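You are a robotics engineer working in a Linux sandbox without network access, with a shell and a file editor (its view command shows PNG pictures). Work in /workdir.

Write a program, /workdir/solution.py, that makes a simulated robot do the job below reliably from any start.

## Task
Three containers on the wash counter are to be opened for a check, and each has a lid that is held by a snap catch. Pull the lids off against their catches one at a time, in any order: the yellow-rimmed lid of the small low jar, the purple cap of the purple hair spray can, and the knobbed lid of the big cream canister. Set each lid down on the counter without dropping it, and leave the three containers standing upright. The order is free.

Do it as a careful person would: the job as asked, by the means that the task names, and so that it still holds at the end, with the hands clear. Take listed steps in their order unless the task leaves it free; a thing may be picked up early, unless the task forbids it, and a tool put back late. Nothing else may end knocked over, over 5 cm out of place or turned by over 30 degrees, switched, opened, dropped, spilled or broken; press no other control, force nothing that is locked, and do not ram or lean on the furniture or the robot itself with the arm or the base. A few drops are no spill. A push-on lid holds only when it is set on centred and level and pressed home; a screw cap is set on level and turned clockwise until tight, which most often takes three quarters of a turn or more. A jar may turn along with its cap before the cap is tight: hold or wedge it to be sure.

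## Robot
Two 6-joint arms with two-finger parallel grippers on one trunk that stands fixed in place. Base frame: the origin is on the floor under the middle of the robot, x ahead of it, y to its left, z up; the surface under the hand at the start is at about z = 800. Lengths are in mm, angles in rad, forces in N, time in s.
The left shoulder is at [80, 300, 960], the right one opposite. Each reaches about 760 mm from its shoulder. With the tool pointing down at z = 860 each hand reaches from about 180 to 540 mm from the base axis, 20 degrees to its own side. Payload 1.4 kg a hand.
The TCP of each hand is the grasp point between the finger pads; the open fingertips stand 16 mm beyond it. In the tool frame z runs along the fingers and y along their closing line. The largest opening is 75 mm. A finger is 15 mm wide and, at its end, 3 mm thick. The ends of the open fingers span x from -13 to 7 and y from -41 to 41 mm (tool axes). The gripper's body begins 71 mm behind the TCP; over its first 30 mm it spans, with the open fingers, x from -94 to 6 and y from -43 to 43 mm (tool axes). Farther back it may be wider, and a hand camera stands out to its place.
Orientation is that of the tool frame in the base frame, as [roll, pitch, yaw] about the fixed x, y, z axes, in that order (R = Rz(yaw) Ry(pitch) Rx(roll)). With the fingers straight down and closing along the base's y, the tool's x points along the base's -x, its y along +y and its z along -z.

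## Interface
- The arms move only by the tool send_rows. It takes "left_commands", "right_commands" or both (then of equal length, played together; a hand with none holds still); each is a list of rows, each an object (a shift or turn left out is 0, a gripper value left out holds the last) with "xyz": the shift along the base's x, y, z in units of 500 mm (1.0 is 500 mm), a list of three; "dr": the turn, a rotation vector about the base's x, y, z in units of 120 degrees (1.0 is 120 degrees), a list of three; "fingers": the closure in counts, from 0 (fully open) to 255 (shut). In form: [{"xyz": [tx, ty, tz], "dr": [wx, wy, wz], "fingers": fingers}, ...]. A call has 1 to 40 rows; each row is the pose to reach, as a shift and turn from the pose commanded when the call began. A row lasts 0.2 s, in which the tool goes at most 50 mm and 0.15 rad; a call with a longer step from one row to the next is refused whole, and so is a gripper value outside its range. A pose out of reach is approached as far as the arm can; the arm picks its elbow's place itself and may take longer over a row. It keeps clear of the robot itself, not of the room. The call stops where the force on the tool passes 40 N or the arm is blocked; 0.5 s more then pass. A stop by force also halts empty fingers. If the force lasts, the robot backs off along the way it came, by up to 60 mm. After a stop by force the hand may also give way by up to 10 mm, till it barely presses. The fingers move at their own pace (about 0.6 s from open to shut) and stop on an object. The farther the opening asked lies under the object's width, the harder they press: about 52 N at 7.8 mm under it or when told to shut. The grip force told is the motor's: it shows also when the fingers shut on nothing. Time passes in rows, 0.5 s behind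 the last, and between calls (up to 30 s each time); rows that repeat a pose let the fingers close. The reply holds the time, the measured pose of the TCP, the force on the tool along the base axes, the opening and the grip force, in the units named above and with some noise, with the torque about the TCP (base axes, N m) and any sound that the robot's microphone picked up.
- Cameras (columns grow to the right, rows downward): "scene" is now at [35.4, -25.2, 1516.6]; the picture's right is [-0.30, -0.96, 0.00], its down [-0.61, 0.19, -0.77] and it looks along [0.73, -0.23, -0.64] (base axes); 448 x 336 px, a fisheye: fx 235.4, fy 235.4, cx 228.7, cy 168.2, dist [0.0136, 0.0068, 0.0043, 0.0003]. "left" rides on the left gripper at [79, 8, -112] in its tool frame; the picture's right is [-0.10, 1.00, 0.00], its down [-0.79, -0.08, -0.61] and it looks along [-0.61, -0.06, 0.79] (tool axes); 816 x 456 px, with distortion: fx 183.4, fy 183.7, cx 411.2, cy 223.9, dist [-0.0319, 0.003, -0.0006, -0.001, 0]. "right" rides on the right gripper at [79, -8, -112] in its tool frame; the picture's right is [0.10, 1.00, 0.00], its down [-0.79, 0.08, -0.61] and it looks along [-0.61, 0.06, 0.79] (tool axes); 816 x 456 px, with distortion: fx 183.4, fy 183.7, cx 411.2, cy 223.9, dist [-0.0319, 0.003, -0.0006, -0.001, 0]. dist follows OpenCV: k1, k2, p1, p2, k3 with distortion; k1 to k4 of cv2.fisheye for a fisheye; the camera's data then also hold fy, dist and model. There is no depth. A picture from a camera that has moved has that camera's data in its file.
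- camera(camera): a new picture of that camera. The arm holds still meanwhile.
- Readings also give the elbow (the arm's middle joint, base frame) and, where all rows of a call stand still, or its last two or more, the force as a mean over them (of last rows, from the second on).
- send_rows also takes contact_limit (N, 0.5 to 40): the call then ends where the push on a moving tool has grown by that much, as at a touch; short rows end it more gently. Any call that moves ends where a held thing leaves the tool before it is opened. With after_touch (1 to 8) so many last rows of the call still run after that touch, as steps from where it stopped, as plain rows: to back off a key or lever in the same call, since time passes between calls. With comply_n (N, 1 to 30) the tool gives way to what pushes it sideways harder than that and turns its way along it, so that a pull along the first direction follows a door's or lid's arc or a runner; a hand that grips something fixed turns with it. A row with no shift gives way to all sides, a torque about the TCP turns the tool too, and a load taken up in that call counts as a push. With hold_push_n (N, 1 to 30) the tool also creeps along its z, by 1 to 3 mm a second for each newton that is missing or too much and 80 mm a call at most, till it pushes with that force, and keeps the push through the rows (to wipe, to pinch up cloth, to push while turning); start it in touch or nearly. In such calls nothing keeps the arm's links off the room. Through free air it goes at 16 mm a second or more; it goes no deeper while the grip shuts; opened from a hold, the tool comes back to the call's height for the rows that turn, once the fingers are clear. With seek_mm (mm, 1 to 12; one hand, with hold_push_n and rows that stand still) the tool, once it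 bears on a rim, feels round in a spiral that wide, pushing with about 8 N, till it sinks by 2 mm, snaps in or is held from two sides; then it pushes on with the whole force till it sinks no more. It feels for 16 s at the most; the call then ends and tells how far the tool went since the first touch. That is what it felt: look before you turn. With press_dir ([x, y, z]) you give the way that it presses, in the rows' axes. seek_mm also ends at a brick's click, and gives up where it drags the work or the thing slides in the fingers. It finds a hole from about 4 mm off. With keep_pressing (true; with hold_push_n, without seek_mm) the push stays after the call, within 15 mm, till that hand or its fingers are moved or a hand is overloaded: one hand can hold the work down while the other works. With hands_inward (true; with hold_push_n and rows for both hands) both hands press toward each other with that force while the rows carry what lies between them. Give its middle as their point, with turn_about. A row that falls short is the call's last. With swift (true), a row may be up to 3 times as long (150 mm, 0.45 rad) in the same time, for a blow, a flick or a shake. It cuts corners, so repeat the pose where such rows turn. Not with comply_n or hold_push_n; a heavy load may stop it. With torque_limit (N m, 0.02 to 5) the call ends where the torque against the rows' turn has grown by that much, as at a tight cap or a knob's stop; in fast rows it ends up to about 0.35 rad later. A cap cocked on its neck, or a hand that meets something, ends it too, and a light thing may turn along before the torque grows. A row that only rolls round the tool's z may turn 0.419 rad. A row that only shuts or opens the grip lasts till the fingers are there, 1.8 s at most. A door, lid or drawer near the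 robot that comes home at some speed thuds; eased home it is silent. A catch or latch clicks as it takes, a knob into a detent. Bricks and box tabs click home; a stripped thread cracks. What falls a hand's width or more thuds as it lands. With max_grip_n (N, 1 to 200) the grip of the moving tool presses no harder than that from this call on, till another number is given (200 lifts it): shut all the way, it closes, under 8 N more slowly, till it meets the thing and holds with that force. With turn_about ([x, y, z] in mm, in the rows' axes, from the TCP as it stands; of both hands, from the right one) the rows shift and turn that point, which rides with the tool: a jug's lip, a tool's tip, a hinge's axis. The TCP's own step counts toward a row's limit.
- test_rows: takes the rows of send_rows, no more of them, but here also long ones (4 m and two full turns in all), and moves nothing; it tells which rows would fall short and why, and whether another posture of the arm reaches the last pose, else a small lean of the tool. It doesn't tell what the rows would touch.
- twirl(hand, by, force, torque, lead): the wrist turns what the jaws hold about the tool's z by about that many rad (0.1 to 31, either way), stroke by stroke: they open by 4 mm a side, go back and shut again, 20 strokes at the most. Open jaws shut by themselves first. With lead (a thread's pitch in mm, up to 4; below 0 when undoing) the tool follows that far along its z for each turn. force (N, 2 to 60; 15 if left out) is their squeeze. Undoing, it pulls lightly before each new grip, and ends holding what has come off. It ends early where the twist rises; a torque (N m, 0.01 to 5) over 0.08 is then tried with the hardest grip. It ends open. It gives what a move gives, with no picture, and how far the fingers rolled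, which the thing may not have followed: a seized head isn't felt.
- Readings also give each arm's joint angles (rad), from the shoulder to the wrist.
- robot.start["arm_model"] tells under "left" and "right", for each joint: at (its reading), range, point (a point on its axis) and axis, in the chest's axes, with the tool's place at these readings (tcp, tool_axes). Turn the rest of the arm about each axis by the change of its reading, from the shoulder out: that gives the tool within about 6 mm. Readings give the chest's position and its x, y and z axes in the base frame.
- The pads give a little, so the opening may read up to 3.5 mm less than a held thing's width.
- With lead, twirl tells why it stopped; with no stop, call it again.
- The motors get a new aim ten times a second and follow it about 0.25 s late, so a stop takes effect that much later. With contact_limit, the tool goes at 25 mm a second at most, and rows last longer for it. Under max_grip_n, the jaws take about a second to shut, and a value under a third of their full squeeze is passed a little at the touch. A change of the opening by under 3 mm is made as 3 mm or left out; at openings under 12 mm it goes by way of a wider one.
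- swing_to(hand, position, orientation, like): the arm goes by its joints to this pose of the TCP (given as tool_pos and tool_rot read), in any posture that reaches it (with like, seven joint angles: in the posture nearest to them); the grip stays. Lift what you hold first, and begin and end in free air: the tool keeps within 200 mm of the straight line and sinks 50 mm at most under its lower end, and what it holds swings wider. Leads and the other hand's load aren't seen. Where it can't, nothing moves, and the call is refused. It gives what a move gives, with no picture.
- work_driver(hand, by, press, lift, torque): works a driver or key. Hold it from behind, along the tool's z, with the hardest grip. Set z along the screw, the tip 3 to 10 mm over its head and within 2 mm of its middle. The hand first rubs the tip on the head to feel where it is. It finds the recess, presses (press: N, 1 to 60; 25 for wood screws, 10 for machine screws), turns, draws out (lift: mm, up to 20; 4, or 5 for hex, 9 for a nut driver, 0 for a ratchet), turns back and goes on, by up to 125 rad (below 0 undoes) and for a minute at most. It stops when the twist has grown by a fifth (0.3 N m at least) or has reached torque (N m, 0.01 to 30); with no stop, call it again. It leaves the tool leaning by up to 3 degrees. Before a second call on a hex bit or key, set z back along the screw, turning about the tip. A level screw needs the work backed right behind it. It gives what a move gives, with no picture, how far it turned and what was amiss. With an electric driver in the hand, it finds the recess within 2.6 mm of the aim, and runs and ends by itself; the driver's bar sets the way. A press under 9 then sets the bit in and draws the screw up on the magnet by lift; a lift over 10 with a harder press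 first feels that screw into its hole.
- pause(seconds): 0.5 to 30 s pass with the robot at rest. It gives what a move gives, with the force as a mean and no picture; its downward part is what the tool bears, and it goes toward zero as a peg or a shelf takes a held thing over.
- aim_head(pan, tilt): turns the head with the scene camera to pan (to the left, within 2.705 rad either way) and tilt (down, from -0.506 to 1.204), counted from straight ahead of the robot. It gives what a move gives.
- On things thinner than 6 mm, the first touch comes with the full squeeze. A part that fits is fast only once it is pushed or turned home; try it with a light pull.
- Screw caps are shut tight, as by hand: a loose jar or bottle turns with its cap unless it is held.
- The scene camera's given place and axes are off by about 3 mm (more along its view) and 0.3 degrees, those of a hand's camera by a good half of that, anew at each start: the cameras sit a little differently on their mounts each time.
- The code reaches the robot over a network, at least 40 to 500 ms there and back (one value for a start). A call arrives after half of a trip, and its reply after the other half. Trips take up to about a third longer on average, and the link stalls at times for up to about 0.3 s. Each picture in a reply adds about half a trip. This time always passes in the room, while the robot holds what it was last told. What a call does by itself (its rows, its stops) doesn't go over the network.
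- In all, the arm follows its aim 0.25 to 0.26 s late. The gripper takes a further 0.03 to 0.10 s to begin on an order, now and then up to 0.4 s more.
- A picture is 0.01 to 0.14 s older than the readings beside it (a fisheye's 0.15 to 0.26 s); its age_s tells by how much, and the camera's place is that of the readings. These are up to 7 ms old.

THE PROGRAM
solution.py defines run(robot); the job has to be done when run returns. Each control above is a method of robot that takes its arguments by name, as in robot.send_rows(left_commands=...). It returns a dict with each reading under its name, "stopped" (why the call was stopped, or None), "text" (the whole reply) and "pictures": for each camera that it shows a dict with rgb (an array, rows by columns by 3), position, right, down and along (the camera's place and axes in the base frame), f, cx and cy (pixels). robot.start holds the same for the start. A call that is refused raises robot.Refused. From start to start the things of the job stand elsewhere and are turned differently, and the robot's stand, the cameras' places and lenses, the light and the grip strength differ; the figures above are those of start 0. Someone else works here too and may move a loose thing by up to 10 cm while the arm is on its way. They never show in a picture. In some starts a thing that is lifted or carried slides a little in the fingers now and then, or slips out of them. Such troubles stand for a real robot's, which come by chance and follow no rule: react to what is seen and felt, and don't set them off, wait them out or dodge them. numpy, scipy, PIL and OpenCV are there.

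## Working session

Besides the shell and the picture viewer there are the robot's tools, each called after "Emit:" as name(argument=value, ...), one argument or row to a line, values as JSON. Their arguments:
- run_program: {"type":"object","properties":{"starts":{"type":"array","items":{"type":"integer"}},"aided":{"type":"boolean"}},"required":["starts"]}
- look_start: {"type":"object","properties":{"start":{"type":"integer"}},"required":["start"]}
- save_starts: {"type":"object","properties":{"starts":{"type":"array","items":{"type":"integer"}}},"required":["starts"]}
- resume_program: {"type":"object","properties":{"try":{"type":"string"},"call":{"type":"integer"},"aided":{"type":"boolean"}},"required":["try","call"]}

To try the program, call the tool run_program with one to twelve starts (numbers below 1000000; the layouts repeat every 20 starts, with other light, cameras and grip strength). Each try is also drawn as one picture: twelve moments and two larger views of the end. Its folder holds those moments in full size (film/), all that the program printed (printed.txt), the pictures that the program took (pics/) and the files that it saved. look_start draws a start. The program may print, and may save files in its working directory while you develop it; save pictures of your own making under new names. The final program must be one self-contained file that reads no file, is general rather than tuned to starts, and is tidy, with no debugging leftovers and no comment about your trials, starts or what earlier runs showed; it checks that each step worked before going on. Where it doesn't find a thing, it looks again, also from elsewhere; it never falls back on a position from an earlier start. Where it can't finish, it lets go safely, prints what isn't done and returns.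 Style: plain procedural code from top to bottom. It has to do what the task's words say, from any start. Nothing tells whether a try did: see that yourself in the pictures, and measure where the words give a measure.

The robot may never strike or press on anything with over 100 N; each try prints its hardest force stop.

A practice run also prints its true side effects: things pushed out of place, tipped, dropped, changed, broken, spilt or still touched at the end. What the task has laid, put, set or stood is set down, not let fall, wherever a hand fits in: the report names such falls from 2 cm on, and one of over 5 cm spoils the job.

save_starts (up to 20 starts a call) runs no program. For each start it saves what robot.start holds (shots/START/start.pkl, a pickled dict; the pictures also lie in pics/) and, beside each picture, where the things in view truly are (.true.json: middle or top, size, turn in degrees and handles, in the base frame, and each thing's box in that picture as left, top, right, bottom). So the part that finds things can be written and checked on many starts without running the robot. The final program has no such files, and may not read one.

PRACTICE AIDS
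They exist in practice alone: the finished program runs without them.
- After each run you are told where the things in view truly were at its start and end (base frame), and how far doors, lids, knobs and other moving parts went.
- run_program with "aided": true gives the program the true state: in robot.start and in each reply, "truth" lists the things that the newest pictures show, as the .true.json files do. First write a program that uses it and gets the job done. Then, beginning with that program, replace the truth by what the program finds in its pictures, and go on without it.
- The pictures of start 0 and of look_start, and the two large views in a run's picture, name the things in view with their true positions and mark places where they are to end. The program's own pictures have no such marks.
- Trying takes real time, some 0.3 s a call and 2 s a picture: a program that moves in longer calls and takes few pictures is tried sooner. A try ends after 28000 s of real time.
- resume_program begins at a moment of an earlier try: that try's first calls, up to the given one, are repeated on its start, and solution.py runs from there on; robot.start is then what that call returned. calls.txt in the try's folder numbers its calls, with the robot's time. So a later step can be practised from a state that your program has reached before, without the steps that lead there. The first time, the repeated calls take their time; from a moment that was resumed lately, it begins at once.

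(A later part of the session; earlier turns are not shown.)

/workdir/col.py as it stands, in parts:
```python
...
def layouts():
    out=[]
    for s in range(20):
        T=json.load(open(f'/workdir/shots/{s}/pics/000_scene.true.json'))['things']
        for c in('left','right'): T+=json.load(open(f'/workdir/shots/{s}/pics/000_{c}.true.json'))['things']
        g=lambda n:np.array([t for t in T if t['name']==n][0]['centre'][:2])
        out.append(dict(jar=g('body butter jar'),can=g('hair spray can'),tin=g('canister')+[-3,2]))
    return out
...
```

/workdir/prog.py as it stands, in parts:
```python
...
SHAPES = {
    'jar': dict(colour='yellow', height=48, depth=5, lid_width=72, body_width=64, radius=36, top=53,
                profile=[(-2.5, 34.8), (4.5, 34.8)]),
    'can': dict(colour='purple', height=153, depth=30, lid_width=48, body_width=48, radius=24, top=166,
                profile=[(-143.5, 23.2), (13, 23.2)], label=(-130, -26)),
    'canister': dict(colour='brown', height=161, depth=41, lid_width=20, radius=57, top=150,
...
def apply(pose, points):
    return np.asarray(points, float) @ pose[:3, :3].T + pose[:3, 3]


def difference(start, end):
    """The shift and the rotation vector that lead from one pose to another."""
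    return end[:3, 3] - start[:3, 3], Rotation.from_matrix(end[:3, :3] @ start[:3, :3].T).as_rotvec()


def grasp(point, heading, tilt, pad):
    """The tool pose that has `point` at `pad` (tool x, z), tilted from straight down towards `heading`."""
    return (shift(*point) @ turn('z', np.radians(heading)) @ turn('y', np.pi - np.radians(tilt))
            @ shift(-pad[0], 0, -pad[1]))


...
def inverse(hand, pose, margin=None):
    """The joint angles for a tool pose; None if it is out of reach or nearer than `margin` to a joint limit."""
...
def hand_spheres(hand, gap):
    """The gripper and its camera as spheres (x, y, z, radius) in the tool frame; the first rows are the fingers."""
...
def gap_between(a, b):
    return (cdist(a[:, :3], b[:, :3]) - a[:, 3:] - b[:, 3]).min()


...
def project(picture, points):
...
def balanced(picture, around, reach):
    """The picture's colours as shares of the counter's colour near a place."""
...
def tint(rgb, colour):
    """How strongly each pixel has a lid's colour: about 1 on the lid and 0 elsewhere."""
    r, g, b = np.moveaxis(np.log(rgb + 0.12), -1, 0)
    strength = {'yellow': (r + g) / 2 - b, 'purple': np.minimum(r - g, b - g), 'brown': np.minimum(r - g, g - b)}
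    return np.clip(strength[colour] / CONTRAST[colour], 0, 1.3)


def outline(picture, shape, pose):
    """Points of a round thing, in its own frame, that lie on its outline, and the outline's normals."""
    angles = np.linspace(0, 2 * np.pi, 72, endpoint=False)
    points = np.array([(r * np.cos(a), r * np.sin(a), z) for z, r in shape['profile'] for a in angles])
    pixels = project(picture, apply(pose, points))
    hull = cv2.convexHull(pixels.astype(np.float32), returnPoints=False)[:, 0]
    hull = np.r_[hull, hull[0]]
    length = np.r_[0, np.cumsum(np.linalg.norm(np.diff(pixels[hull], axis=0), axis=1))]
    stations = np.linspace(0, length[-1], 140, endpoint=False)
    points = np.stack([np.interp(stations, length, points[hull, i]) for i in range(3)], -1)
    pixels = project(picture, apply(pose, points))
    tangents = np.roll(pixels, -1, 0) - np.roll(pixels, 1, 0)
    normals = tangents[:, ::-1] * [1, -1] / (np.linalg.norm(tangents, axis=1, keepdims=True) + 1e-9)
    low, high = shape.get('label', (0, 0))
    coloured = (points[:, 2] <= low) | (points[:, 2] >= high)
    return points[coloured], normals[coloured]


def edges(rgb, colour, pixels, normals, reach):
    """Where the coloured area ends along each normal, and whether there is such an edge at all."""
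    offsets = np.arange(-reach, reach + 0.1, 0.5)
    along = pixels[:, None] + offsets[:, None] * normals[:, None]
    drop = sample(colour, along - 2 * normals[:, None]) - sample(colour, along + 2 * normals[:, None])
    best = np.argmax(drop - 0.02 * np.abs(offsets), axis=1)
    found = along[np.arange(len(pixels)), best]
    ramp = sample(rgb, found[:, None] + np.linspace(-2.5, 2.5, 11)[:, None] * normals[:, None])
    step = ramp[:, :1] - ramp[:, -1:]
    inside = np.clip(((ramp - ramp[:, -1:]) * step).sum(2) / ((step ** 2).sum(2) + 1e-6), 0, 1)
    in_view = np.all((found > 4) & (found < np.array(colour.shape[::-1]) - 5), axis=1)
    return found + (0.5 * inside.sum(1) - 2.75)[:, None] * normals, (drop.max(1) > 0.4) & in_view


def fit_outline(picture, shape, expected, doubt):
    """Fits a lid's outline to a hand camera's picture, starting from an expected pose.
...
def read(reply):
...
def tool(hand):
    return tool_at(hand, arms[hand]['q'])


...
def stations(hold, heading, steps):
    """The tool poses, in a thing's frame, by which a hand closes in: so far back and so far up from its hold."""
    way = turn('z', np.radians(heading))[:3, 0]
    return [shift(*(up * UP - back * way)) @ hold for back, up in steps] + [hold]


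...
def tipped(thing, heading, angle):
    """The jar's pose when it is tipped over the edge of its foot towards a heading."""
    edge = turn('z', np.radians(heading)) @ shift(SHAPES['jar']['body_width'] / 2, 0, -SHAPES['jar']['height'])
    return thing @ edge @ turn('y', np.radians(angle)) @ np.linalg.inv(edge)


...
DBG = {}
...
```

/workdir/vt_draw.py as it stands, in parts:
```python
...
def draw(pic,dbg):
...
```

View /workdir/runs/014_start13/film.png

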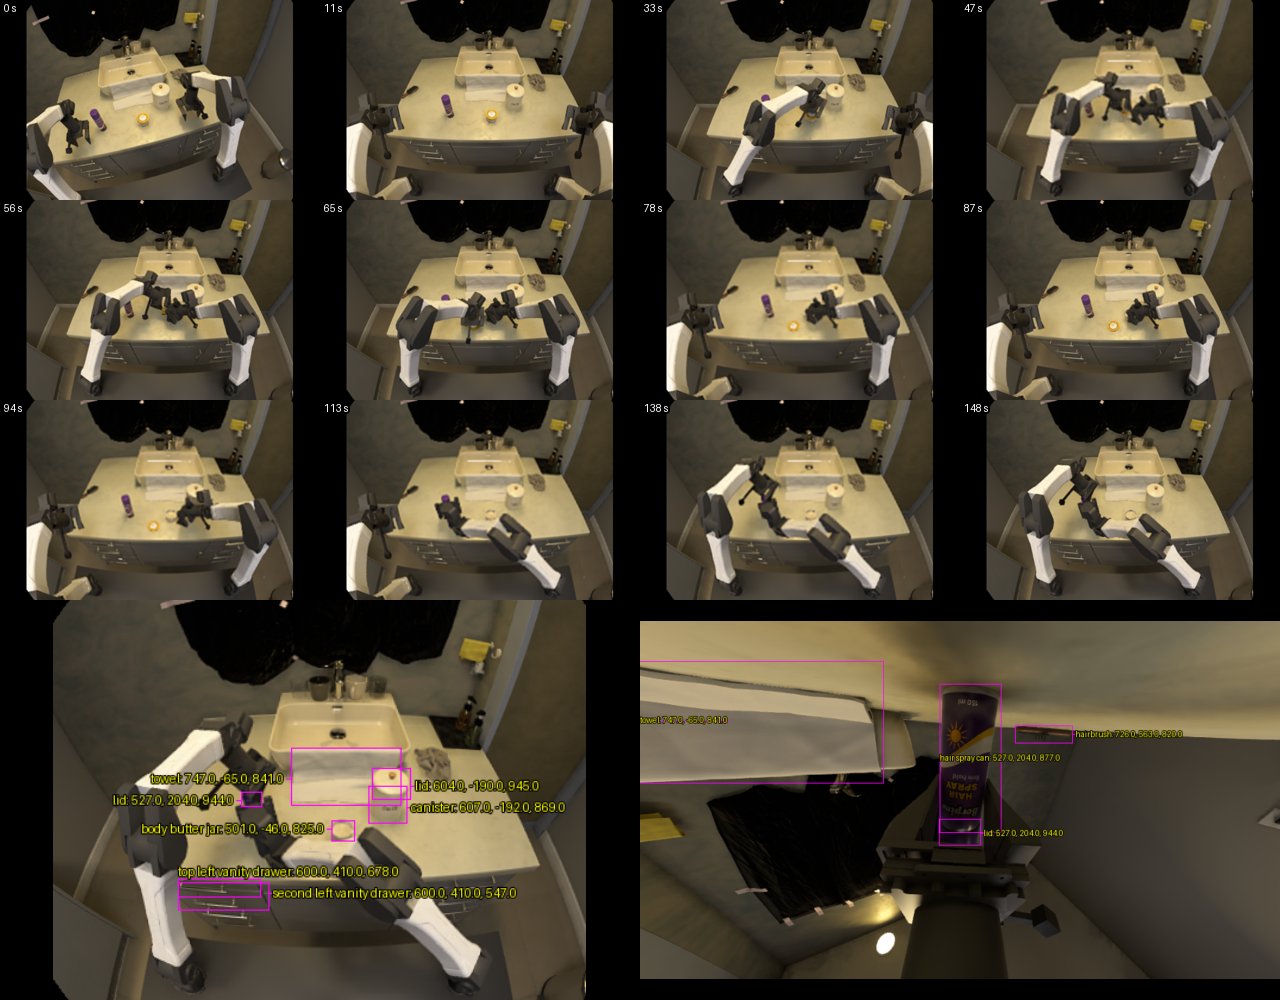

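```bash
cd /workdir; cat > lag.py <<'E'
import sys,pickle,glob,numpy as np
from scipy.spatial.transform import Rotation as Ro
import prog
np.set_printoptions(precision=1,suppress=True,linewidth=200)
def lags(run):
    L=pickle.load(open(run+'/log.pkl','rb'));cmd={}
    def P(r,h):
        T=np.eye(4);T[:3,3]=r[h+'_tool_pos'];T[:3,:3]=Ro.from_euler('xyz',r[h+'_tool_rot']).as_matrix();return T
    for i,(n,kw,r) in enumerate(L):
        if 'left_tool_pos' not in r: continue
        for h in('left','right'):
            if h not in cmd: cmd[h]=P(r,h)
            c=kw.get(h+'_commands') if n=='send_rows' else None
            if c:
                T=cmd[h].copy();T[:3,3]+=500*np.array(c[-1].get('xyz',[0,0,0]));T[:3,:3]=Ro.from_rotvec(np.radians(120)*np.array(c[-1].get('dr',[0,0,0]))).as_matrix()@T[:3,:3];cmd[h]=T
                d,w=prog.difference(P(r,h),T)
                yield i,h,np.linalg.norm(d),np.degrees(np.linalg.norm(w)),np.degrees(prog.inverse(h,T)-prog.inverse(h,P(r,h))),np.array(r[h+'_force']),r['stopped']
            if r.get('stopped') or n=='swing_to': cmd[h]=P(r,h)
if __name__=='__main__':
  for run in sys.argv[1:]:
    try:
        for i,h,d,w,q,F,s in lags(run):
            if d>45 or s: print(run,i,h,round(d),round(w,1),q,F,s or '')
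    except Exception as e: print(run,e)
E
python3 lag.py runs/0*start* 2>&1 | grep -v "No such" | cut -c1-200 | tail -50
```

```text
runs/003_start0 not enough values to unpack (expected 3, got 2)
runs/004_start0 not enough values to unpack (expected 3, got 2)
runs/005_start7 not enough values to unpack (expected 3, got 2)
runs/006_start0 not enough values to unpack (expected 3, got 2)
runs/007_start6 not enough values to unpack (expected 3, got 2)
runs/008_start13 not enough values to unpack (expected 3, got 2)
runs/009_start4 17 left 61 13.4 [-0.1  3.3  2.1  7.6  4.8  0.7] [ 2.4 -0.8 10.3] 
runs/009_start4 47 right 47 9.6 [-0.2 -2.4 -1.9 -4.6  2.3 -0.7] [ 2.1  2.3 -2.5] 
runs/009_start4 49 right 56 11.5 [-0.2 -2.8 -2.2 -5.5  3.  -0.8] [-2.7 -0.7 -6.8] 
runs/009_start4 51 right 65 13.2 [-0.2 -3.3 -2.6 -6.2  3.7 -0.7] [-4.7 -2.8 -8.9] 
runs/009_start4 53 right 74 15.0 [-0.1 -3.7 -3.  -7.   4.3 -0.8] [-1.1 -0.9 -8.9] 
runs/013_start4 98 left 50 10.4 [-0.2  2.7  1.6  6.1  2.5  0.3] [-1.1  1.6 10.3] 
runs/013_start4 100 left 61 13.1 [-0.2  3.3  1.9  8.   3.   0.4] [-3.1  1.4 10.7] 
runs/013_start4 102 left 73 15.6 [-0.2  3.8  2.2  9.6  3.5  0.5] [-2.2  2.3 13.9] 
runs/014_start0 117 left 51 11.3 [0.  3.  1.4 4.2 7.3 0.1] [0.8 0.9 9. ] 
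runs/014_start0 117 right 56 9.1 [ 0.  -2.9 -2.3 -3.5  2.3 -0.2] [-7.2 -4.7 -9.8] 
runs/014_start0 119 left 61 13.5 [ 0.1  3.4  2.1  3.9  8.9 -0.7] [ 0.4 -0.4 12.1] 
runs/014_start0 119 right 72 11.9 [ 0.1 -3.6 -2.8 -4.8  3.2 -0.3] [ -1.   -0.6 -10.5] 
runs/014_start0 121 left 70 15.6 [-0.   3.9  2.6  4.2 10.4 -1. ] [-0.3 -1.4 13.4] 
runs/014_start13 85 right 55 8.1 [-0.2  2.5  1.2  4.3  0.5 -0.3] [-3.3 -3.9  5. ] 
runs/014_start13 108 right 79 12.1 [-0.2  3.3  1.9  6.8  1.  -0.2] [-0.8  0.   6.8] 
runs/014_start13 110 left 13 1.8 [-1.  -0.5  0.   0.4 -1.4 -0.4] [ 0.2  0.4 -0.7] stopped in row 4 (right hand): the arm was blocked; the commanded pose is now the measured one
runs/014_start13 110 right 108 16.9 [-0.2  4.4  2.4  9.9  1.4 -0.3] [ 0.2 -0.6  1.2] stopped in row 4 (right hand): the arm was blocked; the commanded pose is now the measured one
```

```bash
cd /workdir; grep -v survey runs/014_start0/trace.txt | cut -c1-150 | grep -v ' down '; grep -n "" runs/013_start4/calls.txt | sed -n 88,108p | cut -c1-120
```

```text
[7] plan jar right 40 (-60, -40) pull -50 25 apart 13 room 74 41 
[9] look left jar [ -9.1 -15.2  11.5] [-4.3 -1.1] share 1.00 surprise 2.6 
[16] settled left 0.9 
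[17] look left jar [-0.2  0.2  0.1] [-0.9 -0.8] share 1.00 surprise 1.1 
[19] settled left 0.6 
[21] take left 70.5  ~ jar [451, -50, 825] 0° rim [451, -50, 848] 0°
[32] tipped [422.5 -67.6 860.7]  ~ jar [409, -80, 841] 35° rim [420, -72, 861] 35°
[34] look right jar [-2.4 -0.4  3.7] [-0.9  0.1] share 0.40 surprise 0.9 
[37] settled right 1.0 
[38] look right jar [-0.7 -2.3 -1.3] [-1.9  1.6] share 0.43 surprise 1.2 
[39] settled right 0.7 
[41] take right 60.6  ~ jar [411, -81, 842] 35° rim [422, -73, 861] 35°
   # 43 61.6 send_rows ['heard: pop']
[44] pull 2 rise 9.0  ~ jar [405, -84, 836] 34° rim [425, -77, 871] 35°
[46] popped  ~ jar [405, -84, 836] 34° rim [425, -77, 871] 35°
[46] spot [410. 350.] 
[67] home  ~ jar [469, -41, 835] 30° rim [417, 334, 805] 0°
[69] loose  ~ jar [469, -41, 835] 30° rim [417, 334, 805] 0°
[71] right 25  ~ jar [461, -46, 830] 12° rim [417, 334, 805] 0°
[73] right 15  ~ jar [460, -47, 829] 10° rim [417, 334, 805] 0°
[75] right 5  ~ jar [457, -48, 825] 2° rim [417, 334, 805] 0°
[77] right 0  ~ jar [458, -47, 825] 2° rim [417, 334, 805] 0°
[82] plan can left -85 pull 90 53 apart 19 room 32 77 
[84] look left can [-6.   8.4 -7.9] [1.8 0.5] share 0.71 surprise 2.8 
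[88] settled left 1.3 
[89] look left can [-2.1  0.8 -0.3] [-0.1  0.3] share 0.62 surprise 0.5 
[93] settled left 0.7 
[95] take left 47.4  ~ can [476, 119, 877] 0° cap [476, 119, 944] 0°
[99] look right can [11.5 -3.1  1.3] [ 0.1 -1.7] share 0.58 surprise 1.8 
[101] settled right 1.3 
[102] look right can [-2.2  6.2  0.2] [-0.3 -0.8] share 0.62 surprise 1.2 
[110] settled right 1.2 
[112] take right 46.5  ~ can [476, 119, 877] 0° cap [476, 119, 944] 0°
[114] pull 2 rise 0.7  ~ can [476, 119, 877] 0° cap [476, 119, 944] 0°
[116] pull 4 rise 0.9  ~ can [475, 118, 877] 0° cap [475, 118, 944] 0°
[118] pull 6 rise 1.9  ~ can [475, 118, 877] 0° cap [475, 118, 944] 0°
[120] pull 8 rise 2.8  ~ can [475, 118, 877] 0° cap [475, 118, 944] 0°
   # 121 163.6 send_rows ['heard: pop']
[122] pull 10 rise 84.9  ~ can [475, 118, 877] 0° cap [489, 138, 1029] 14°
[128] spot [390.  90.] 
[149] look right canister [-2.9  7.5 -4.2] [-0.4  0.6] share 0.86 surprise 1.7 
[153] settled right 0.8 
[154] look right canister [-0.1  0.8  0.7] [-0.8 -0. ] share 0.86 surprise 0.7 
[155] settled right 1.3 
[157] take right 19.8  ~ tin [557, -192, 869] 2° knob [554, -191, 944] 2°
[159] pull 2 rise 0.7  ~ tin [557, -192, 869] 2° knob [555, -191, 945] 2°
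   # 160 224.8 send_rows ['heard: pop']
[161] pull 4 rise 7.6  ~ tin [562, -191, 870] 2° knob [561, -189, 951] 4°
[162] spot [ 500. -350.] 
88:88 127.2 s send_rows
89:89 127.4 s camera
90:90 129.4 s send_rows
91:91 130.4 s send_rows
92:92 131.4 s send_rows
93:93 132.4 s send_rows
94:94 134.1 s send_rows
95:95 134.2 s camera
96:96 135.7 s send_rows
97:97 135.8 s camera
98:98 137.3 s send_rows
99:99 137.4 s camera
100:100 138.9 s send_rows
101:101 139.0 s camera
102:102 140.5 s send_rows
103:103 140.6 s camera
104:104 142.9 s send_rows
105:105 144.1 s send_rows
106:106 145.8 s send_rows
107:107 148.0 s send_rows
108:108 149.4 s send_rows
```

```bash
cd /workdir; cp solution.py sol_dev.py; cat > solution.py <<'E'
import sys
sys.path.insert(0,'/workdir')
import importlib,prog,dev
import numpy as np
def run(robot):
    importlib.reload(prog);spy=dev.Spy(robot)
    r=prog.read(spy.send_rows(right_commands=[{'xyz':[0,0,0]}]))
    T=prog.tool('right');y=T[:3,1];ax=np.cross(y,[0,0,1.]);ax/=np.linalg.norm(ax)
    for k in range(1,9):
        r=spy.send_rows(right_commands=[{'dr':list(ax*1/120)},{'dr':list(ax*2/120)},{'dr':list(ax*2/120)}])
        spy.camera(camera='scene');print(2*k,r['right_wrist_torque'],r['right_force'],end='');spy.tr('can','cap')
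        if 'pop' in r['text']: break
E
```

```text
(no output)
```

Emit:
resume_program(
  try="013_start4",
  call=94,
  aided=true,
)

```text
start 4: the program ran to its end; ended at 138 s after 5 calls; force stops 0; side effects: hair spray is still touched; hair spray/cap is still touched; picture: runs/015_start4/film.png
truly, at the start (base frame, mm): body butter jar middle [400.0, -100.0, 825.0], turned -90.0 degrees; hair spray can middle [425.0, 20.0, 877.0], turned -71.0 degrees; canister middle [507.0, -242.0, 869.0], turned -91.0 degrees; lid middle [504.0, -240.0, 945.0], turned -91.0 degrees; lid middle [400.0, -100.0, 848.0], turned -90.0 degrees; top left vanity drawer middle [500.0, 360.0, 678.0], slid to 0.0 (shut 0.0, open 465.0); lid middle [425.0, 20.0, 944.0], turned -71.0 degrees; hairbrush middle [626.0, 513.0, 820.0], turned -42.0 degrees; second left vanity drawer middle [500.0, 360.0, 547.0], slid to 0.0 (shut 0.0, open 465.0); top right vanity drawer middle [500.0, -554.0, 678.0], slid to 0.0 (shut 0.0, open 465.0); towel middle [647.0, -115.0, 841.0], its own corners [[541.0, 67.0, 806.0], [534.0, -292.0, 814.0], [756.0, -295.0, 834.0], [756.0, 70.0, 832.0]], 45% lying open
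truly, at the end (base frame, mm): body butter jar middle [401.0, -102.0, 825.0], turned -89.0 degrees; hair spray can middle [422.0, 18.0, 877.0], turned -70.0 degrees; canister middle [507.0, -242.0, 869.0], turned -91.0 degrees; lid middle [422.0, 20.0, 952.0], turned -70.0 degrees; lid middle [350.0, -212.0, 805.0], turned -99.0 degrees; lid middle [504.0, -240.0, 945.0], turned -91.0 degrees; towel middle [647.0, -115.0, 841.0], its own corners [[541.0, 67.0, 806.0], [534.0, -292.0, 814.0], [756.0, -295.0, 834.0], [756.0, 70.0, 832.0]], 45% lying open; top left vanity drawer middle [500.0, 360.0, 678.0], slid to 0.0 (shut 0.0, open 465.0)
truly, parts that move: top left vanity drawer slides from 0 (shut) to 465 (open) mm: 0 at the start, 0 to 0 on the way, 0 at the end; second left vanity drawer slides from 0 (shut) to 465 (open) mm: 0 at the start, 0 to 0 on the way, 0 at the end; top right vanity drawer slides from 0 (shut) to 465 (open) mm: 0 at the start, 0 to 0 on the way, 0 at the end
2 [0.19, -0.25, 0.0] [-5.3, -3.2, 0.0]      truth can [422.  18. 877.] 0° cap [423.  18. 944.] 0°
   # 4 137.6 send_rows ['heard: pop']
4 [-0.02, -0.06, 0.05] [-4.2, -1.4, -1.4]      truth can [422.  18. 877.] 0° cap [422.  20. 952.] 2°
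```

```bash
cd /workdir; cp sol_dev.py solution.py; cat > jl.py <<'E'
import sys,pickle,numpy as np,prog
from scipy.spatial.transform import Rotation as Ro
np.set_printoptions(precision=0,suppress=True,linewidth=200)
def seq(run):
    L=pickle.load(open(run+'/log.pkl','rb'));cmd={};prev={}
    def P(r,h):
        T=np.eye(4);T[:3,3]=r[h+'_tool_pos'];T[:3,:3]=Ro.from_euler('xyz',r[h+'_tool_rot']).as_matrix();return T
    for i,(n,kw,r) in enumerate(L):
        if 'left_tool_pos' not in r: continue
        for h in('left','right'):
            q=prog.inverse(h,P(r,h))
            if h not in cmd: cmd[h]=P(r,h);prev[h]=q
            c=kw.get(h+'_commands') if n=='send_rows' else None
            if c:
                a0=prog.inverse(h,cmd[h])
                T=cmd[h].copy();T[:3,3]+=500*np.array(c[-1].get('xyz',[0,0,0]));T[:3,:3]=Ro.from_rotvec(np.radians(120)*np.array(c[-1].get('dr',[0,0,0]))).as_matrix()@T[:3,:3];cmd[h]=T
                a=prog.inverse(h,T)
                yield i,h,a-a0,q-prev[h],a-q,q,r
            prev[h]=q
            if r.get('stopped'): cmd[h]=P(r,h)
if __name__=='__main__':
    f=lambda v:' '.join(f'{1000*x:5.0f}' for x in v)
    for i,h,da,dq,lag,q,r in seq(sys.argv[1]):
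        if int(sys.argv[2])<=i<=int(sys.argv[3]) and h==sys.argv[4]: print(f'{i:3d} dcmd',f(da),'| moved',f(dq),'| lag',f(lag))
E
python3 jl.py runs/014_start2 8 24 left; echo; python3 jl.py runs/014_start13 87 106 left; echo;  python3 jl.py runs/014_start0 98 111 right
```

```text
  8 dcmd -1288  1026  -699  -144   106  -216 | moved -1285  1005  -678  -152    98  -212 | lag    -1    17   -20     9     3    -2
 10 dcmd    42   184   -98   -68   -38    33 | moved    36   189  -106   -60   -28    24 | lag     5    11   -11     1    -7     8
 11 dcmd     1     1    -3     7     0     3 | moved     3     8   -16    11    -1     3 | lag     4     4     1    -3    -5     7
 12 dcmd    -1   -14    12    -4     1    -1 | moved    -1    -2     6    -5     2     5 | lag     4    -7     7    -1    -6     2
 13 dcmd    -0    -4     7     1    -1    -9 | moved     1    -1    18    -0    -4    -5 | lag     3   -11    -5     0    -3    -2
 14 dcmd    -1    -4   -12     2     8    -0 | moved    -0     0   -20     8     2    -1 | lag     3   -15     4    -6     4    -1
 16 dcmd    11   146  -191    61    10    21 | moved     6   112  -167    50    11    13 | lag     8    19   -20     5     3     6
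 17 dcmd     4     9   -12    -1    -9     1 | moved     6    10   -16    -1    -3     5 | lag     6    18   -17     4    -3     3
 18 dcmd    -2    -1    23    -1    -1    -8 | moved    -0    -0    13    -2    -0    -5 | lag     4    17    -8     6    -4    -0
 19 dcmd    -1    -1   -10     1    -1     1 | moved     0     2    -5     4    -3     0 | lag     3    14   -13     3    -2     1
 20 dcmd    -2   -20    -5    -7     6     1 | moved    -0    -2   -15    -3     1     1 | lag     1    -5    -3    -1     3     1
 21 dcmd    -2    -2    15     1     1    -0 | moved    -3     1     4     2     3    -0 | lag     2    -7     8    -3     2     1
 22 dcmd     1    -3     6    -2    -2     0 | moved     1    -2     3    -2     0     0 | lag     2    -8    12    -3     0     1
 23 dcmd    -0    -1     3     0    -2    -0 | moved     1    -1    19    -5    -1    -0 | lag     2    -8    -4     2    -0     1
 24 dcmd     0     0     0     0     0     0 | moved     1    -0    -1     1    -1     1 | lag     1    -8    -3     2     1     0

 87 dcmd  -489   913  -946   281  -217   524 | moved  -486   905  -946   289  -211   516 | lag    -3     3     3    -1    -6     8
 89 dcmd   -43   112   -26   -70    28   -40 | moved   -39   106   -28   -68    21   -25 | lag    -6     9     6    -3     1    -6
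 90 dcmd    -2    -1    14     8    -9    -1 | moved    -1     0     2    -5    -1    -1 | lag    -8     8    17     9    -8    -5
 91 dcmd    -1    -1    12     7    -6     1 | moved    -1    -2    10   -13    -1     0 | lag    -8     8    19    30   -12    -4
 92 dcmd    -1     1     1    16    -5     1 | moved     0    -1     2    -1    -0     0 | lag    -9    10    18    47   -17    -4
 93 dcmd    -1     2    -1     0    -5     0 | moved    -0     0    -0     0    -0     1 | lag   -10    12    18    46   -21    -4
 94 dcmd    -1     2    -0    -0    -4    -0 | moved    -0    -0     1    -0     0    -0 | lag   -11    14    17    47   -26    -5
 95 dcmd    -0     2    -1     0    -4    -0 | moved     1     2    -3     2    -3     3 | lag   -12    14    19    44   -27    -8
 96 dcmd    -1     0     2     0     0    -3 | moved     0    -2     4    -3    -1    -0 | lag   -13    16    16    48   -26   -10
 98 dcmd   -34   128  -153   -18    56   -34 | moved   -39   122  -124     9    29   -39 | lag    -8    22   -13    21     1    -5
 99 dcmd    -4    12    -5    15    -9    -0 | moved    -1    11   -16    14     0    -1 | lag   -10    23    -1    22    -9    -4
100 dcmd    -3     1    15     1    -6     1 | moved    -1     0     0    -0    -0     1 | lag   -13    24    14    22   -15    -4
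101 dcmd    -2     1    11     1    -6    -0 | moved     0    -0     3    -4    -3     0 | lag   -15    25    22    27   -18    -5
102 dcmd    -3     1     8     3    -3    -1 | moved    -1     1     5   -11    -0    -2 | lag   -17    25    25    41   -21    -3
103 dcmd    -2    -0     3     0    -3     1 | moved    -0     0    -1     1    -1     2 | lag   -19    25    29    40   -23    -4
104 dcmd    -2    -0     0     0    -2    -0 | moved     1    -1     6    -8    -5     1 | lag   -21    26    23    49   -21    -5
105 dcmd    -2     0   -27    -0    25    -1 | moved    -4     4   -12    10    16    -2 | lag   -18    21     7    39   -11    -5
106 dcmd     0     0     0     0     0     0 | moved    -2     3    -0     6     3     4 | lag   -17    18     8    34   -15    -8

 98 dcmd   937  1218 -1232     5   735  -741 | moved   930  1190 -1216     5   723  -738 | lag     3    18   -16     6     9    -6
100 dcmd    37    77     0  -124   -38    29 | moved    36    79    -6  -106   -20    20 | lag     4    15   -10   -13    -9     4
101 dcmd     0     5    -2    -7    -2    -1 | moved     2     2     5   -14    -1     0 | lag     2    19   -17    -5    -9     2
103 dcmd    60    75   -58   -57   -44    54 | moved    57    78   -60   -47   -46    51 | lag     5    15   -14   -15    -7     5
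104 dcmd     1     5    -6    -9    -0     0 | moved     3     0    -1   -23    -1     1 | lag     4    21   -19    -1    -7     4
105 dcmd    -1     5    -5    16     1    -1 | moved    -1    17   -33    27    -3    -2 | lag     4     8     9   -11    -3     4
106 dcmd    -1   -24    28   -13     9     0 | moved     0    -9    42   -32     0     3 | lag     3    -6    -5     7     5     1
107 dcmd    -1    -3   -14    19     3    -5 | moved    -1     1    -8    17     6    -3 | lag     3   -10   -11     9     3    -1
108 dcmd     0    -4    -6     2    -7     0 | moved     0     1   -11     8    -1    -1 | lag     2   -15    -6     2    -3     0
109 dcmd    -0    -5    13   -11    -1     1 | moved     1    -2     5    -7    -0     1 | lag     1   -17     2    -2    -4     0
110 dcmd    -1    -3     0     0    -1     0 | moved    -1     1    -2     2     1    -1 | lag     2   -21     5    -4    -6     1
111 dcmd     0     0     0     0     0     0 | moved     1    -7    13    -8     0     4 | lag     1   -14    -8     5    -6    -3
```

```bash
cd /workdir; cat > ap.py <<'E'
from prog import *
from col import layouts
def sph(h,pose,gap):
    s=hand_spheres(h,gap);return np.c_[apply(pose,s[:,:3]),s[:,3]]
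for hz,ht in((-66,78),(-80,72),(-90,65),(-75,85)):
  H=sph('right',grasp((0,0,hz),0,ht,(-1,9)),48)
  print('hold',hz,ht,'lowest',round((H[:,2]-H[:,3]).min()+153))
  for t in(0,10,25,40,53,65,80):
    print('  tilt',t,[ (rel,int(min(gap_between(H,sph('left',p,62)) for p in stations(grasp((0,0,0),-rel,t,(-1,7)),-rel,[(55,50),(28,20)])))) for rel in range(60,181,20)])
print([(s,L['can'].astype(int).tolist(),L['jar'].astype(int).tolist()) for s,L in enumerate(layouts())])
E
python3 ap.py
```

```text
hold -66 78 lowest 14
  tilt 0 [(60, 0), (80, 0), (100, -4), (120, 0), (140, -2), (160, -3), (180, 0)]
  tilt 10 [(60, 1), (80, -1), (100, 2), (120, 6), (140, 5), (160, 0), (180, 8)]
  tilt 25 [(60, 0), (80, -4), (100, 3), (120, 7), (140, 7), (160, 9), (180, 19)]
  tilt 40 [(60, -2), (80, -5), (100, 0), (120, 6), (140, 7), (160, 11), (180, 20)]
  tilt 53 [(60, -6), (80, -10), (100, 0), (120, 6), (140, 7), (160, 12), (180, 21)]
  tilt 65 [(60, -12), (80, -9), (100, -1), (120, 6), (140, 6), (160, 12), (180, 20)]
  tilt 80 [(60, -13), (80, -13), (100, -2), (120, 6), (140, 7), (160, 11), (180, 19)]
hold -80 72 lowest 15
  tilt 0 [(60, 0), (80, -5), (100, -1), (120, -6), (140, -4), (160, -5), (180, -1)]
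  tilt 10 [(60, -2), (80, -4), (100, 0), (120, 0), (140, 0), (160, -2), (180, 4)]
  tilt 25 [(60, -4), (80, -6), (100, 0), (120, 0), (140, 2), (160, 2), (180, 13)]
  tilt 40 [(60, -4), (80, -7), (100, -6), (120, 0), (140, 3), (160, 6), (180, 16)]
  tilt 53 [(60, -8), (80, -9), (100, -8), (120, 0), (140, 4), (160, 7), (180, 16)]
  tilt 65 [(60, -10), (80, -15), (100, -8), (120, 1), (140, 5), (160, 8), (180, 17)]
  tilt 80 [(60, -10), (80, -15), (100, -8), (120, 0), (140, 5), (160, 8), (180, 18)]
hold -90 65 lowest 24
  tilt 0 [(60, -8), (80, -8), (100, -9), (120, -8), (140, -6), (160, -7), (180, -7)]
  tilt 10 [(60, -7), (80, -7), (100, -10), (120, -9), (140, -10), (160, -7), (180, -3)]
  tilt 25 [(60, -6), (80, -6), (100, -9), (120, -7), (140, -4), (160, -5), (180, 2)]
  tilt 40 [(60, -9), (80, -9), (100, -10), (120, -10), (140, -4), (160, -3), (180, 6)]
  tilt 53 [(60, -9), (80, -10), (100, -11), (120, -9), (140, -3), (160, 0), (180, 8)]
  tilt 65 [(60, -8), (80, -10), (100, -14), (120, -9), (140, -3), (160, 0), (180, 9)]
  tilt 80 [(60, -8), (80, -8), (100, -13), (120, -8), (140, -2), (160, 0), (180, 9)]
hold -75 85 lowest -12
  tilt 0 [(60, 14), (80, 12), (100, 11), (120, 17), (140, 15), (160, 11), (180, 18)]
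  tilt 10 [(60, 15), (80, 12), (100, 16), (120, 18), (140, 17), (160, 17), (180, 26)]
  tilt 25 [(60, 14), (80, 11), (100, 17), (120, 17), (140, 18), (160, 22), (180, 31)]
  tilt 40 [(60, 11), (80, 10), (100, 14), (120, 17), (140, 18), (160, 22), (180, 32)]
  tilt 53 [(60, 6), (80, 5), (100, 13), (120, 17), (140, 18), (160, 23), (180, 32)]
  tilt 65 [(60, -3), (80, 0), (100, 12), (120, 16), (140, 18), (160, 24), (180, 32)]
  tilt 80 [(60, -16), (80, 0), (100, 9), (120, 16), (140, 18), (160, 23), (180, 32)]
[(0, [477, 119], [450, -50]), (1, [601, 91], [550, -150]), (2, [483, 157], [400, -100]), (3, [470, 256], [450, 0]), (4, [425, 20], [400, -100]), (5, [496, 202], [450, 50]), (6, [580, 184], [500, -100]), (7, [604, 76], [550, -100]), (8, [520, 67], [450, -50]), (9, [460, 251], [400, 0]), (10, [512, 97], [450, -50]), (11, [521, 10], [450, -150]), (12, [402, 29], [350, -150]), (13, [526, 202], [500, -50]), (14, [423, 26], [350, -100]), (15, [524, 108], [500, -50]), (16, [478, 264], [450, -50]), (17, [551, 224], [500, 0]), (18, [445, -22], [400, -150]), (19, [432, 123], [400, 0])]
```

```bash
cd /workdir; python3 - <<'E'
import re
s=open('p1.py').read()
old=s[s.index("def outline(picture"):s.index("def edges(rgb")]
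new='''def outline(picture, shape, pose):
    """Points of a round thing, in its own frame, on the outline of its coloured part, and the outline's normals."""
    x, y, z = apply(np.linalg.inv(pose), picture['position'])
    angles = np.arctan2(y, x) + np.linspace(-np.pi, np.pi, 73)
    rings = np.array([[(r * np.cos(a), r * np.sin(a), height) for a in angles] for height, r in shape['profile']])
    points = rings.reshape(-1, 3)
    points = points[cv2.convexHull(project(picture, apply(pose, points)).astype(np.float32), returnPoints=False)[:, 0]]
    if shape['colour'] == 'yellow' and z < 0:   # from below, the jar hides the far half of its lid
        near = rings[0, :, :2] @ [x, y] > shape['profile'][0][1] ** 2
        points = np.vstack([rings[0, near][::-1], rings[1, near]])
    points = np.vstack([points, points[:1]])
    pixels = project(picture, apply(pose, points))
    length = np.r_[0, np.cumsum(np.linalg.norm(np.diff(pixels, axis=0), axis=1))]
    stations = np.linspace(0, length[-1], 140, endpoint=False)
    points = np.stack([np.interp(stations, length, points[:, i]) for i in range(3)], -1)
    pixels = project(picture, apply(pose, points))
    tangents = np.roll(pixels, -1, 0) - np.roll(pixels, 1, 0)
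    normals = tangents[:, ::-1] * [1, -1] / (np.linalg.norm(tangents, axis=1, keepdims=True) + 1e-9)
    low, high = shape.get('label', (0, 0))
    coloured = (points[:, 2] <= low) | (points[:, 2] >= high)
    return points[coloured], normals[coloured]


'''
open('p1.py','w').write(s.replace(old,new))
E
cat p1.py p2.py p3.py > prog.py
cat > replay_band.py <<'E'
# refit the holder's looks offline
import prog,pickle,sys,numpy as np,cv2,vt_draw,crop,dev
from prog import *
np.set_printoptions(precision=1,suppress=True,linewidth=170)
ims=[]
for run,hand,heading,idx in(('013_start4','left',-40,(26,29)),('014_start2','right',50,(32,36)),('014_start1','left',-70,(30,)),('014_start9','right',50,(23,)),('014_start17','right',50,(31,)),('014_start13','right',60,(30,32)),('014_start0','right',40,(34,38))):
    L=pickle.load(open(f'runs/{run}/log.pkl','rb'))
    T=[r['truth'] for n,kw,r in L[:idx[0]] if n=='camera' and kw['camera']=='scene'][-1]
    rim=[t for t in T if t['name']=='lid' and 'handles' not in t and max(t['size'])>60][0]
    exp=tipped(np.eye(4),heading,35);exp[:3,3]=rim['centre']
    res=[]
    for i in idx:
        pic=L[i][2]['pictures'][hand]
        c,cov,share=fit_outline(pic,SHAPES['jar'],exp,np.diag([10,10,10,.05,.05])**2)
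        print(run,i,c[:3],np.degrees(c[3:]),round(share,2),np.sqrt(np.diag(cov))[:3],np.degrees(np.sqrt(np.diag(cov))[3:]))
        ims.append(vt_draw.draw(pic,prog.DBG['fit']))
crop.out(ims,4)
E
python3 replay_band.py
```

```text
013_start4 26 [  8.5   4.9 -19. ] [-1.9  0.5] 0.49 [3.1 2.6 0.8] [1.8 1.7]
013_start4 29 [ 11.7   2.2 -15. ] [-2.1 -0. ] 0.44 [2.4 2.1 1. ] [1.8 1.8]
014_start2 32 [-1.8 -1.8  6.8] [-1.1 -4. ] 0.39 [3.2 4.8 1. ] [1.9 2.2]
014_start2 36 [-0.3  4.4  6.7] [-1.5 -3.5] 0.35 [1.8 2.5 1.2] [1.8 2. ]
014_start1 30 [-14.4   6.   13.9] [-2.  -0.6] 0.41 [1.5 5.3 1.3] [2.2 2. ]
014_start9 23 [ -3.3  -6.5 -12.4] [1.8 0.1] 0.34 [4.2 4.3 0.9] [2.4 1.6]
014_start17 31 [-10.3   3.1  11.8] [0.7 0.5] 0.39 [3.5 4.  1.3] [2.3 1.8]
014_start13 30 [-7.  -2.2  0. ] [ 1.7 -1.3] 0.46 [1.9 3.5 1. ] [2.1 1.7]
014_start13 32 [-5.2 -1.1 -1.8] [ 0.5 -3.9] 0.36 [1.5 2.9 1.2] [2.2 1.5]
014_start0 34 [-4.2  0.3  0.9] [-0.4 -1.5] 0.53 [2.7 2.4 1. ] [1.8 1.9]
014_start0 38 [-1.2  1.   0.4] [ 0.6 -1. ] 0.52 [2.  1.8 1.1] [1.6 1.7]
```

View /workdir/a.png

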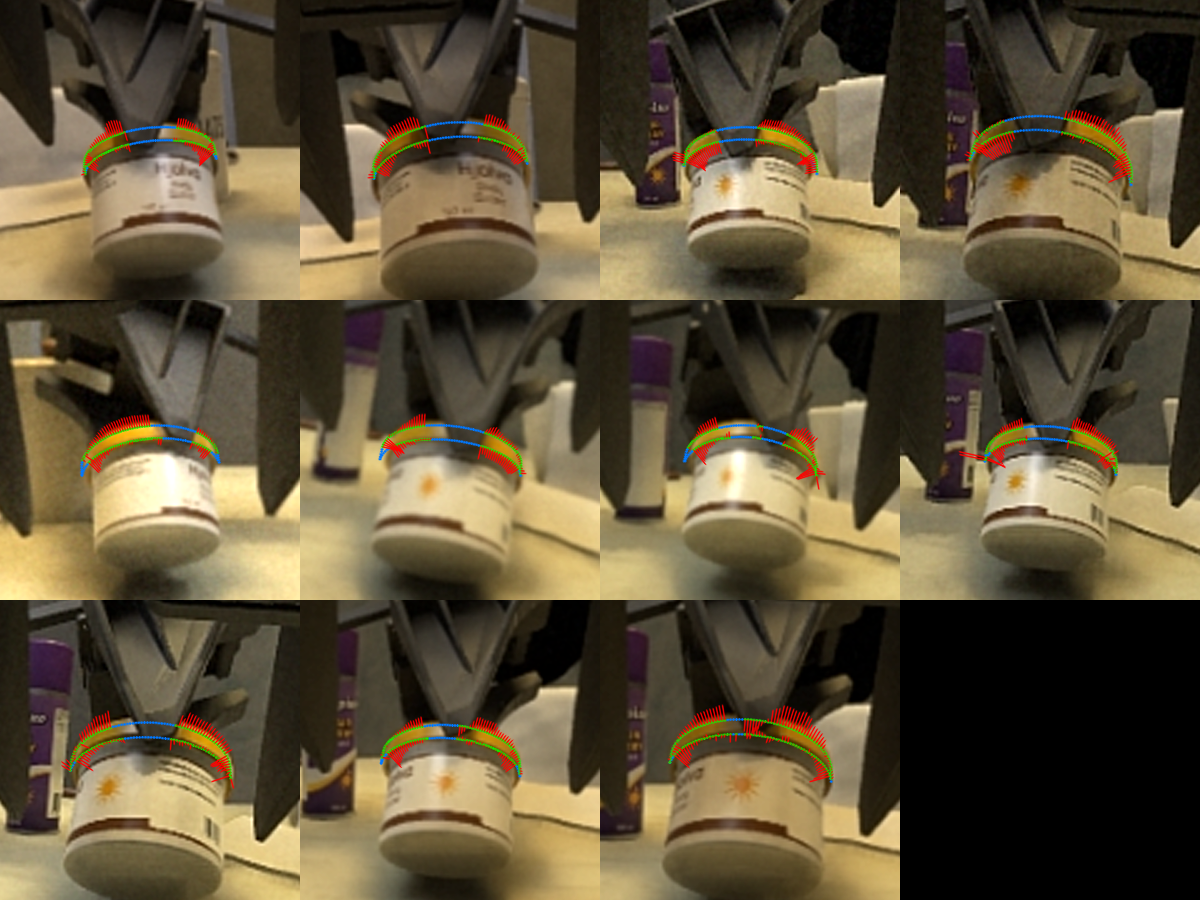

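```bash
cd /workdir; python3 - <<'E'
import pickle,numpy as np,cv2,crop,prog
ims=[]
for run,hand,i in(('014_start0','right',38),('014_start13','right',32),('013_start4','left',29)):
    L=pickle.load(open(f'runs/{run}/log.pkl','rb'));pic=L[i][2]['pictures'][hand]
    a=pic['rgb'][::-1,::-1];H,W=a.shape[:2]
    t=prog.tint(prog.balanced(pic,(450,-50),90),'yellow')[::-1,::-1]
    ys,xs=np.nonzero(t[100:350,300:520]>0.7);cx=int(np.median(xs))+300;cy=int(np.median(ys))+100
    c=a[cy-30:cy+90,cx-70:cx+70];ims.append(cv2.resize(np.clip(c*1.3,0,255).astype(np.uint8),None,fx=3.4,fy=3.4,interpolation=cv2.INTER_CUBIC))
    ims.append(cv2.resize(np.repeat((t[cy-30:cy+90,cx-70:cx+70,None]*196).astype(np.uint8),3,2),None,fx=3.4,fy=3.4,interpolation=cv2.INTER_CUBIC))
crop.out(ims[::2]+ims[1::2],3)
E
```

```text
(no output)
```

View /workdir/a.png

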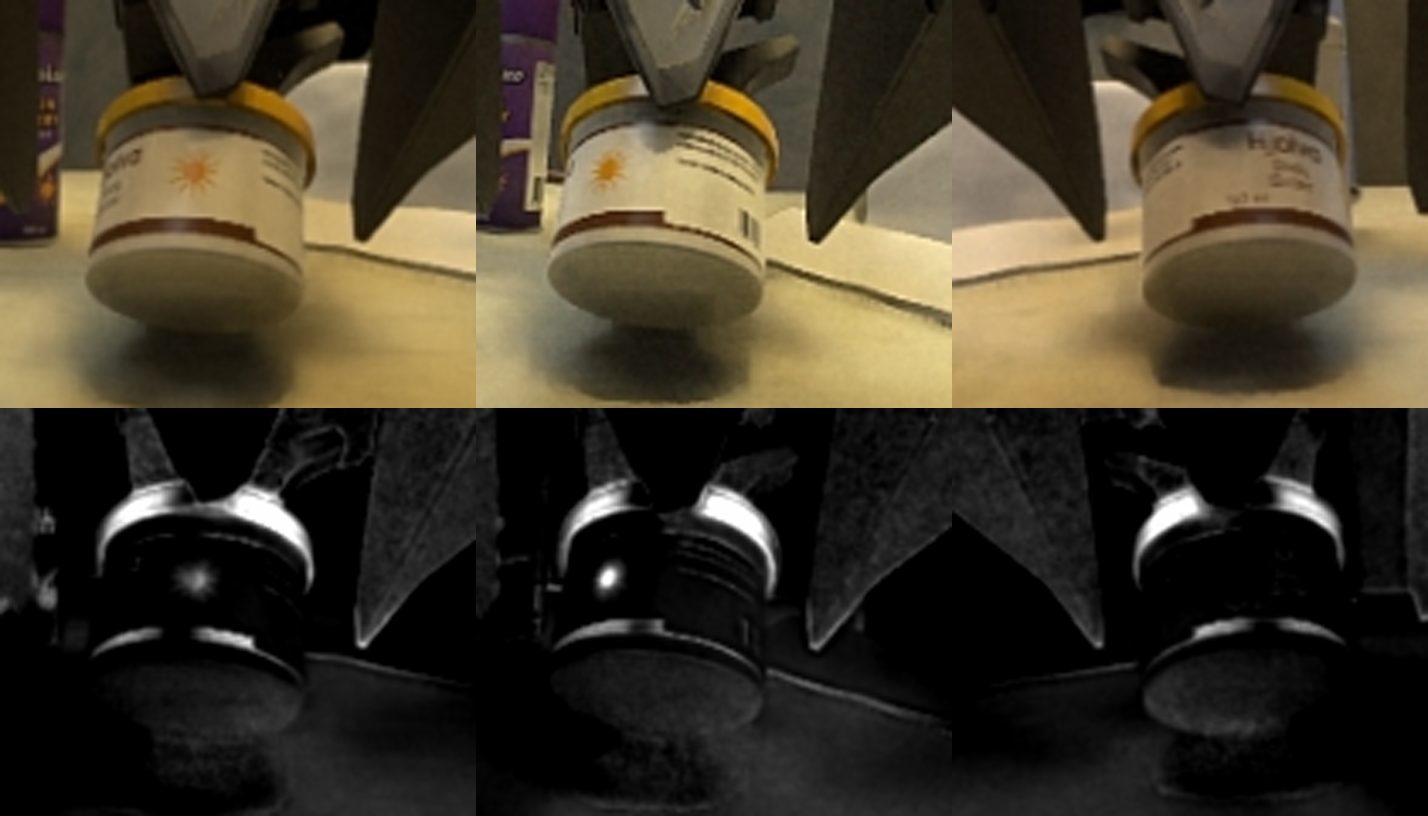

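```bash
cd /workdir; python3 - <<'E'
s=open('p1.py').read()
old=s[s.index("    if shape['colour'] == 'yellow' and z < 0"):s.index("    points = np.vstack([points, points[:1]])")]
new='''    if 'skirt' in shape and z < 0:   # from below, the container hides all but the near side of its lid
        lower, upper = rings[:, rings[0, :, :2] @ [x, y] > 0]
        inner = lower * [shape['skirt'], shape['skirt'], 1]
        points = np.vstack([upper, lower[-1:], inner[::-1], lower[:1]])
'''
s=s.replace(old,new).replace("profile=[(-2.5, 34.8), (4.5, 34.8)]),","profile=[(-2.5, 34.8), (4.5, 34.8)], skirt=0.93),")
open('p1.py','w').write(s)
E
cat p1.py p2.py p3.py > prog.py
cat > cal_band.py <<'E'
import prog,pickle,sys,numpy as np,cv2,vt_draw,crop,dev
from prog import *
np.set_printoptions(precision=1,suppress=True,linewidth=170)
D=[]
for run,hand,heading,idx in(('013_start4','left',-40,(26,29)),('014_start2','right',50,(32,36)),('014_start1','left',-70,(30,)),('014_start9','right',50,(23,)),('014_start17','right',50,(31,)),('014_start13','right',60,(30,32)),('014_start0','right',40,(34,38))):
    L=pickle.load(open(f'runs/{run}/log.pkl','rb'))
    T=[r['truth'] for n,kw,r in L[:idx[0]] if n=='camera' and kw['camera']=='scene'][-1]
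    rim=[t for t in T if t['name']=='lid' and 'handles' not in t and max(t['size'])>60][0]
    exp=tipped(np.eye(4),heading,35);exp[:3,3]=rim['centre']
    for i in idx: D.append((run,i,L[i][2]['pictures'][hand],exp))
for lo,sk in((-2.5,.93),(-2.5,.9),(-3.5,.93),(-3.5,.9),(-4.5,.93),(-4.5,.96),(-3.5,.96)):
    sh=dict(SHAPES['jar'],profile=[(lo,34.8),(4.5,34.8)],skirt=sk);S=[];R=[];ims=[];C=[]
    for run,i,pic,exp in D:
        c,cov,share=fit_outline(pic,sh,exp,np.diag([10,10,10,.05,.05])**2);px,f,v,n=prog.DBG['fit']
        S.append(share);R.append(np.median(np.abs(((px-f)*n).sum(1)[v])));ims.append(vt_draw.draw(pic,prog.DBG['fit']));C.append(c)
    C=np.array(C)
    print(lo,sk,np.round(np.mean(S),2),np.round(np.min(S),2),np.round(np.mean(R),2),[(C[a]-C[a+1])[:3] for a in(0,2,7,9)])
    if (lo,sk)==(-3.5,.93): crop.out(ims,4)
E
python3 cal_band.py
```

```text
-2.5 0.93 0.64 0.53 0.34 [array([-2.2,  2.1, -4.3]), array([-0.7, -4. , -0.8]), array([-1.6, -0.8,  1. ]), array([-2.1,  0.2, -0.3])]
-2.5 0.9 0.64 0.53 0.28 [array([ 0.4, -0.4, -4.3]), array([ 0.9, -1.5, -0.3]), array([-1.2,  0.3,  1. ]), array([-1.8,  0.3, -0.6])]
-3.5 0.93 0.64 0.56 0.28 [array([ 0.6, -0.7, -4.3]), array([ 2.1, -0.7, -0.2]), array([-1.8, -1. ,  0.6]), array([-1.6,  0.5, -0.6])]
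-3.5 0.9 0.63 0.54 0.38 [array([ 3.4, -3.2, -4.1]), array([2.6, 0.5, 0.4]), array([-0.6,  1.9,  1.4]), array([-1.6,  0.5, -0.3])]
-4.5 0.93 0.63 0.55 0.33 [array([-0. , -0.2, -4.8]), array([ 0.6, -2.3, -0.5]), array([-0.8,  0.9,  1. ]), array([-1.5,  0.7, -0.5])]
-4.5 0.96 0.61 0.52 0.29 [array([-1.1,  1.1, -4.8]), array([ 1.8, -1. ,  0. ]), array([-0.3,  1.6,  1.3]), array([-2.8, -0.4, -0.8])]
-3.5 0.96 0.6 0.5 0.38 [array([-3.8,  3.7, -4.7]), array([ 1.3, -1.7,  0.1]), array([-0.9,  0.6,  1.3]), array([-2.3,  0. , -0.6])]
```

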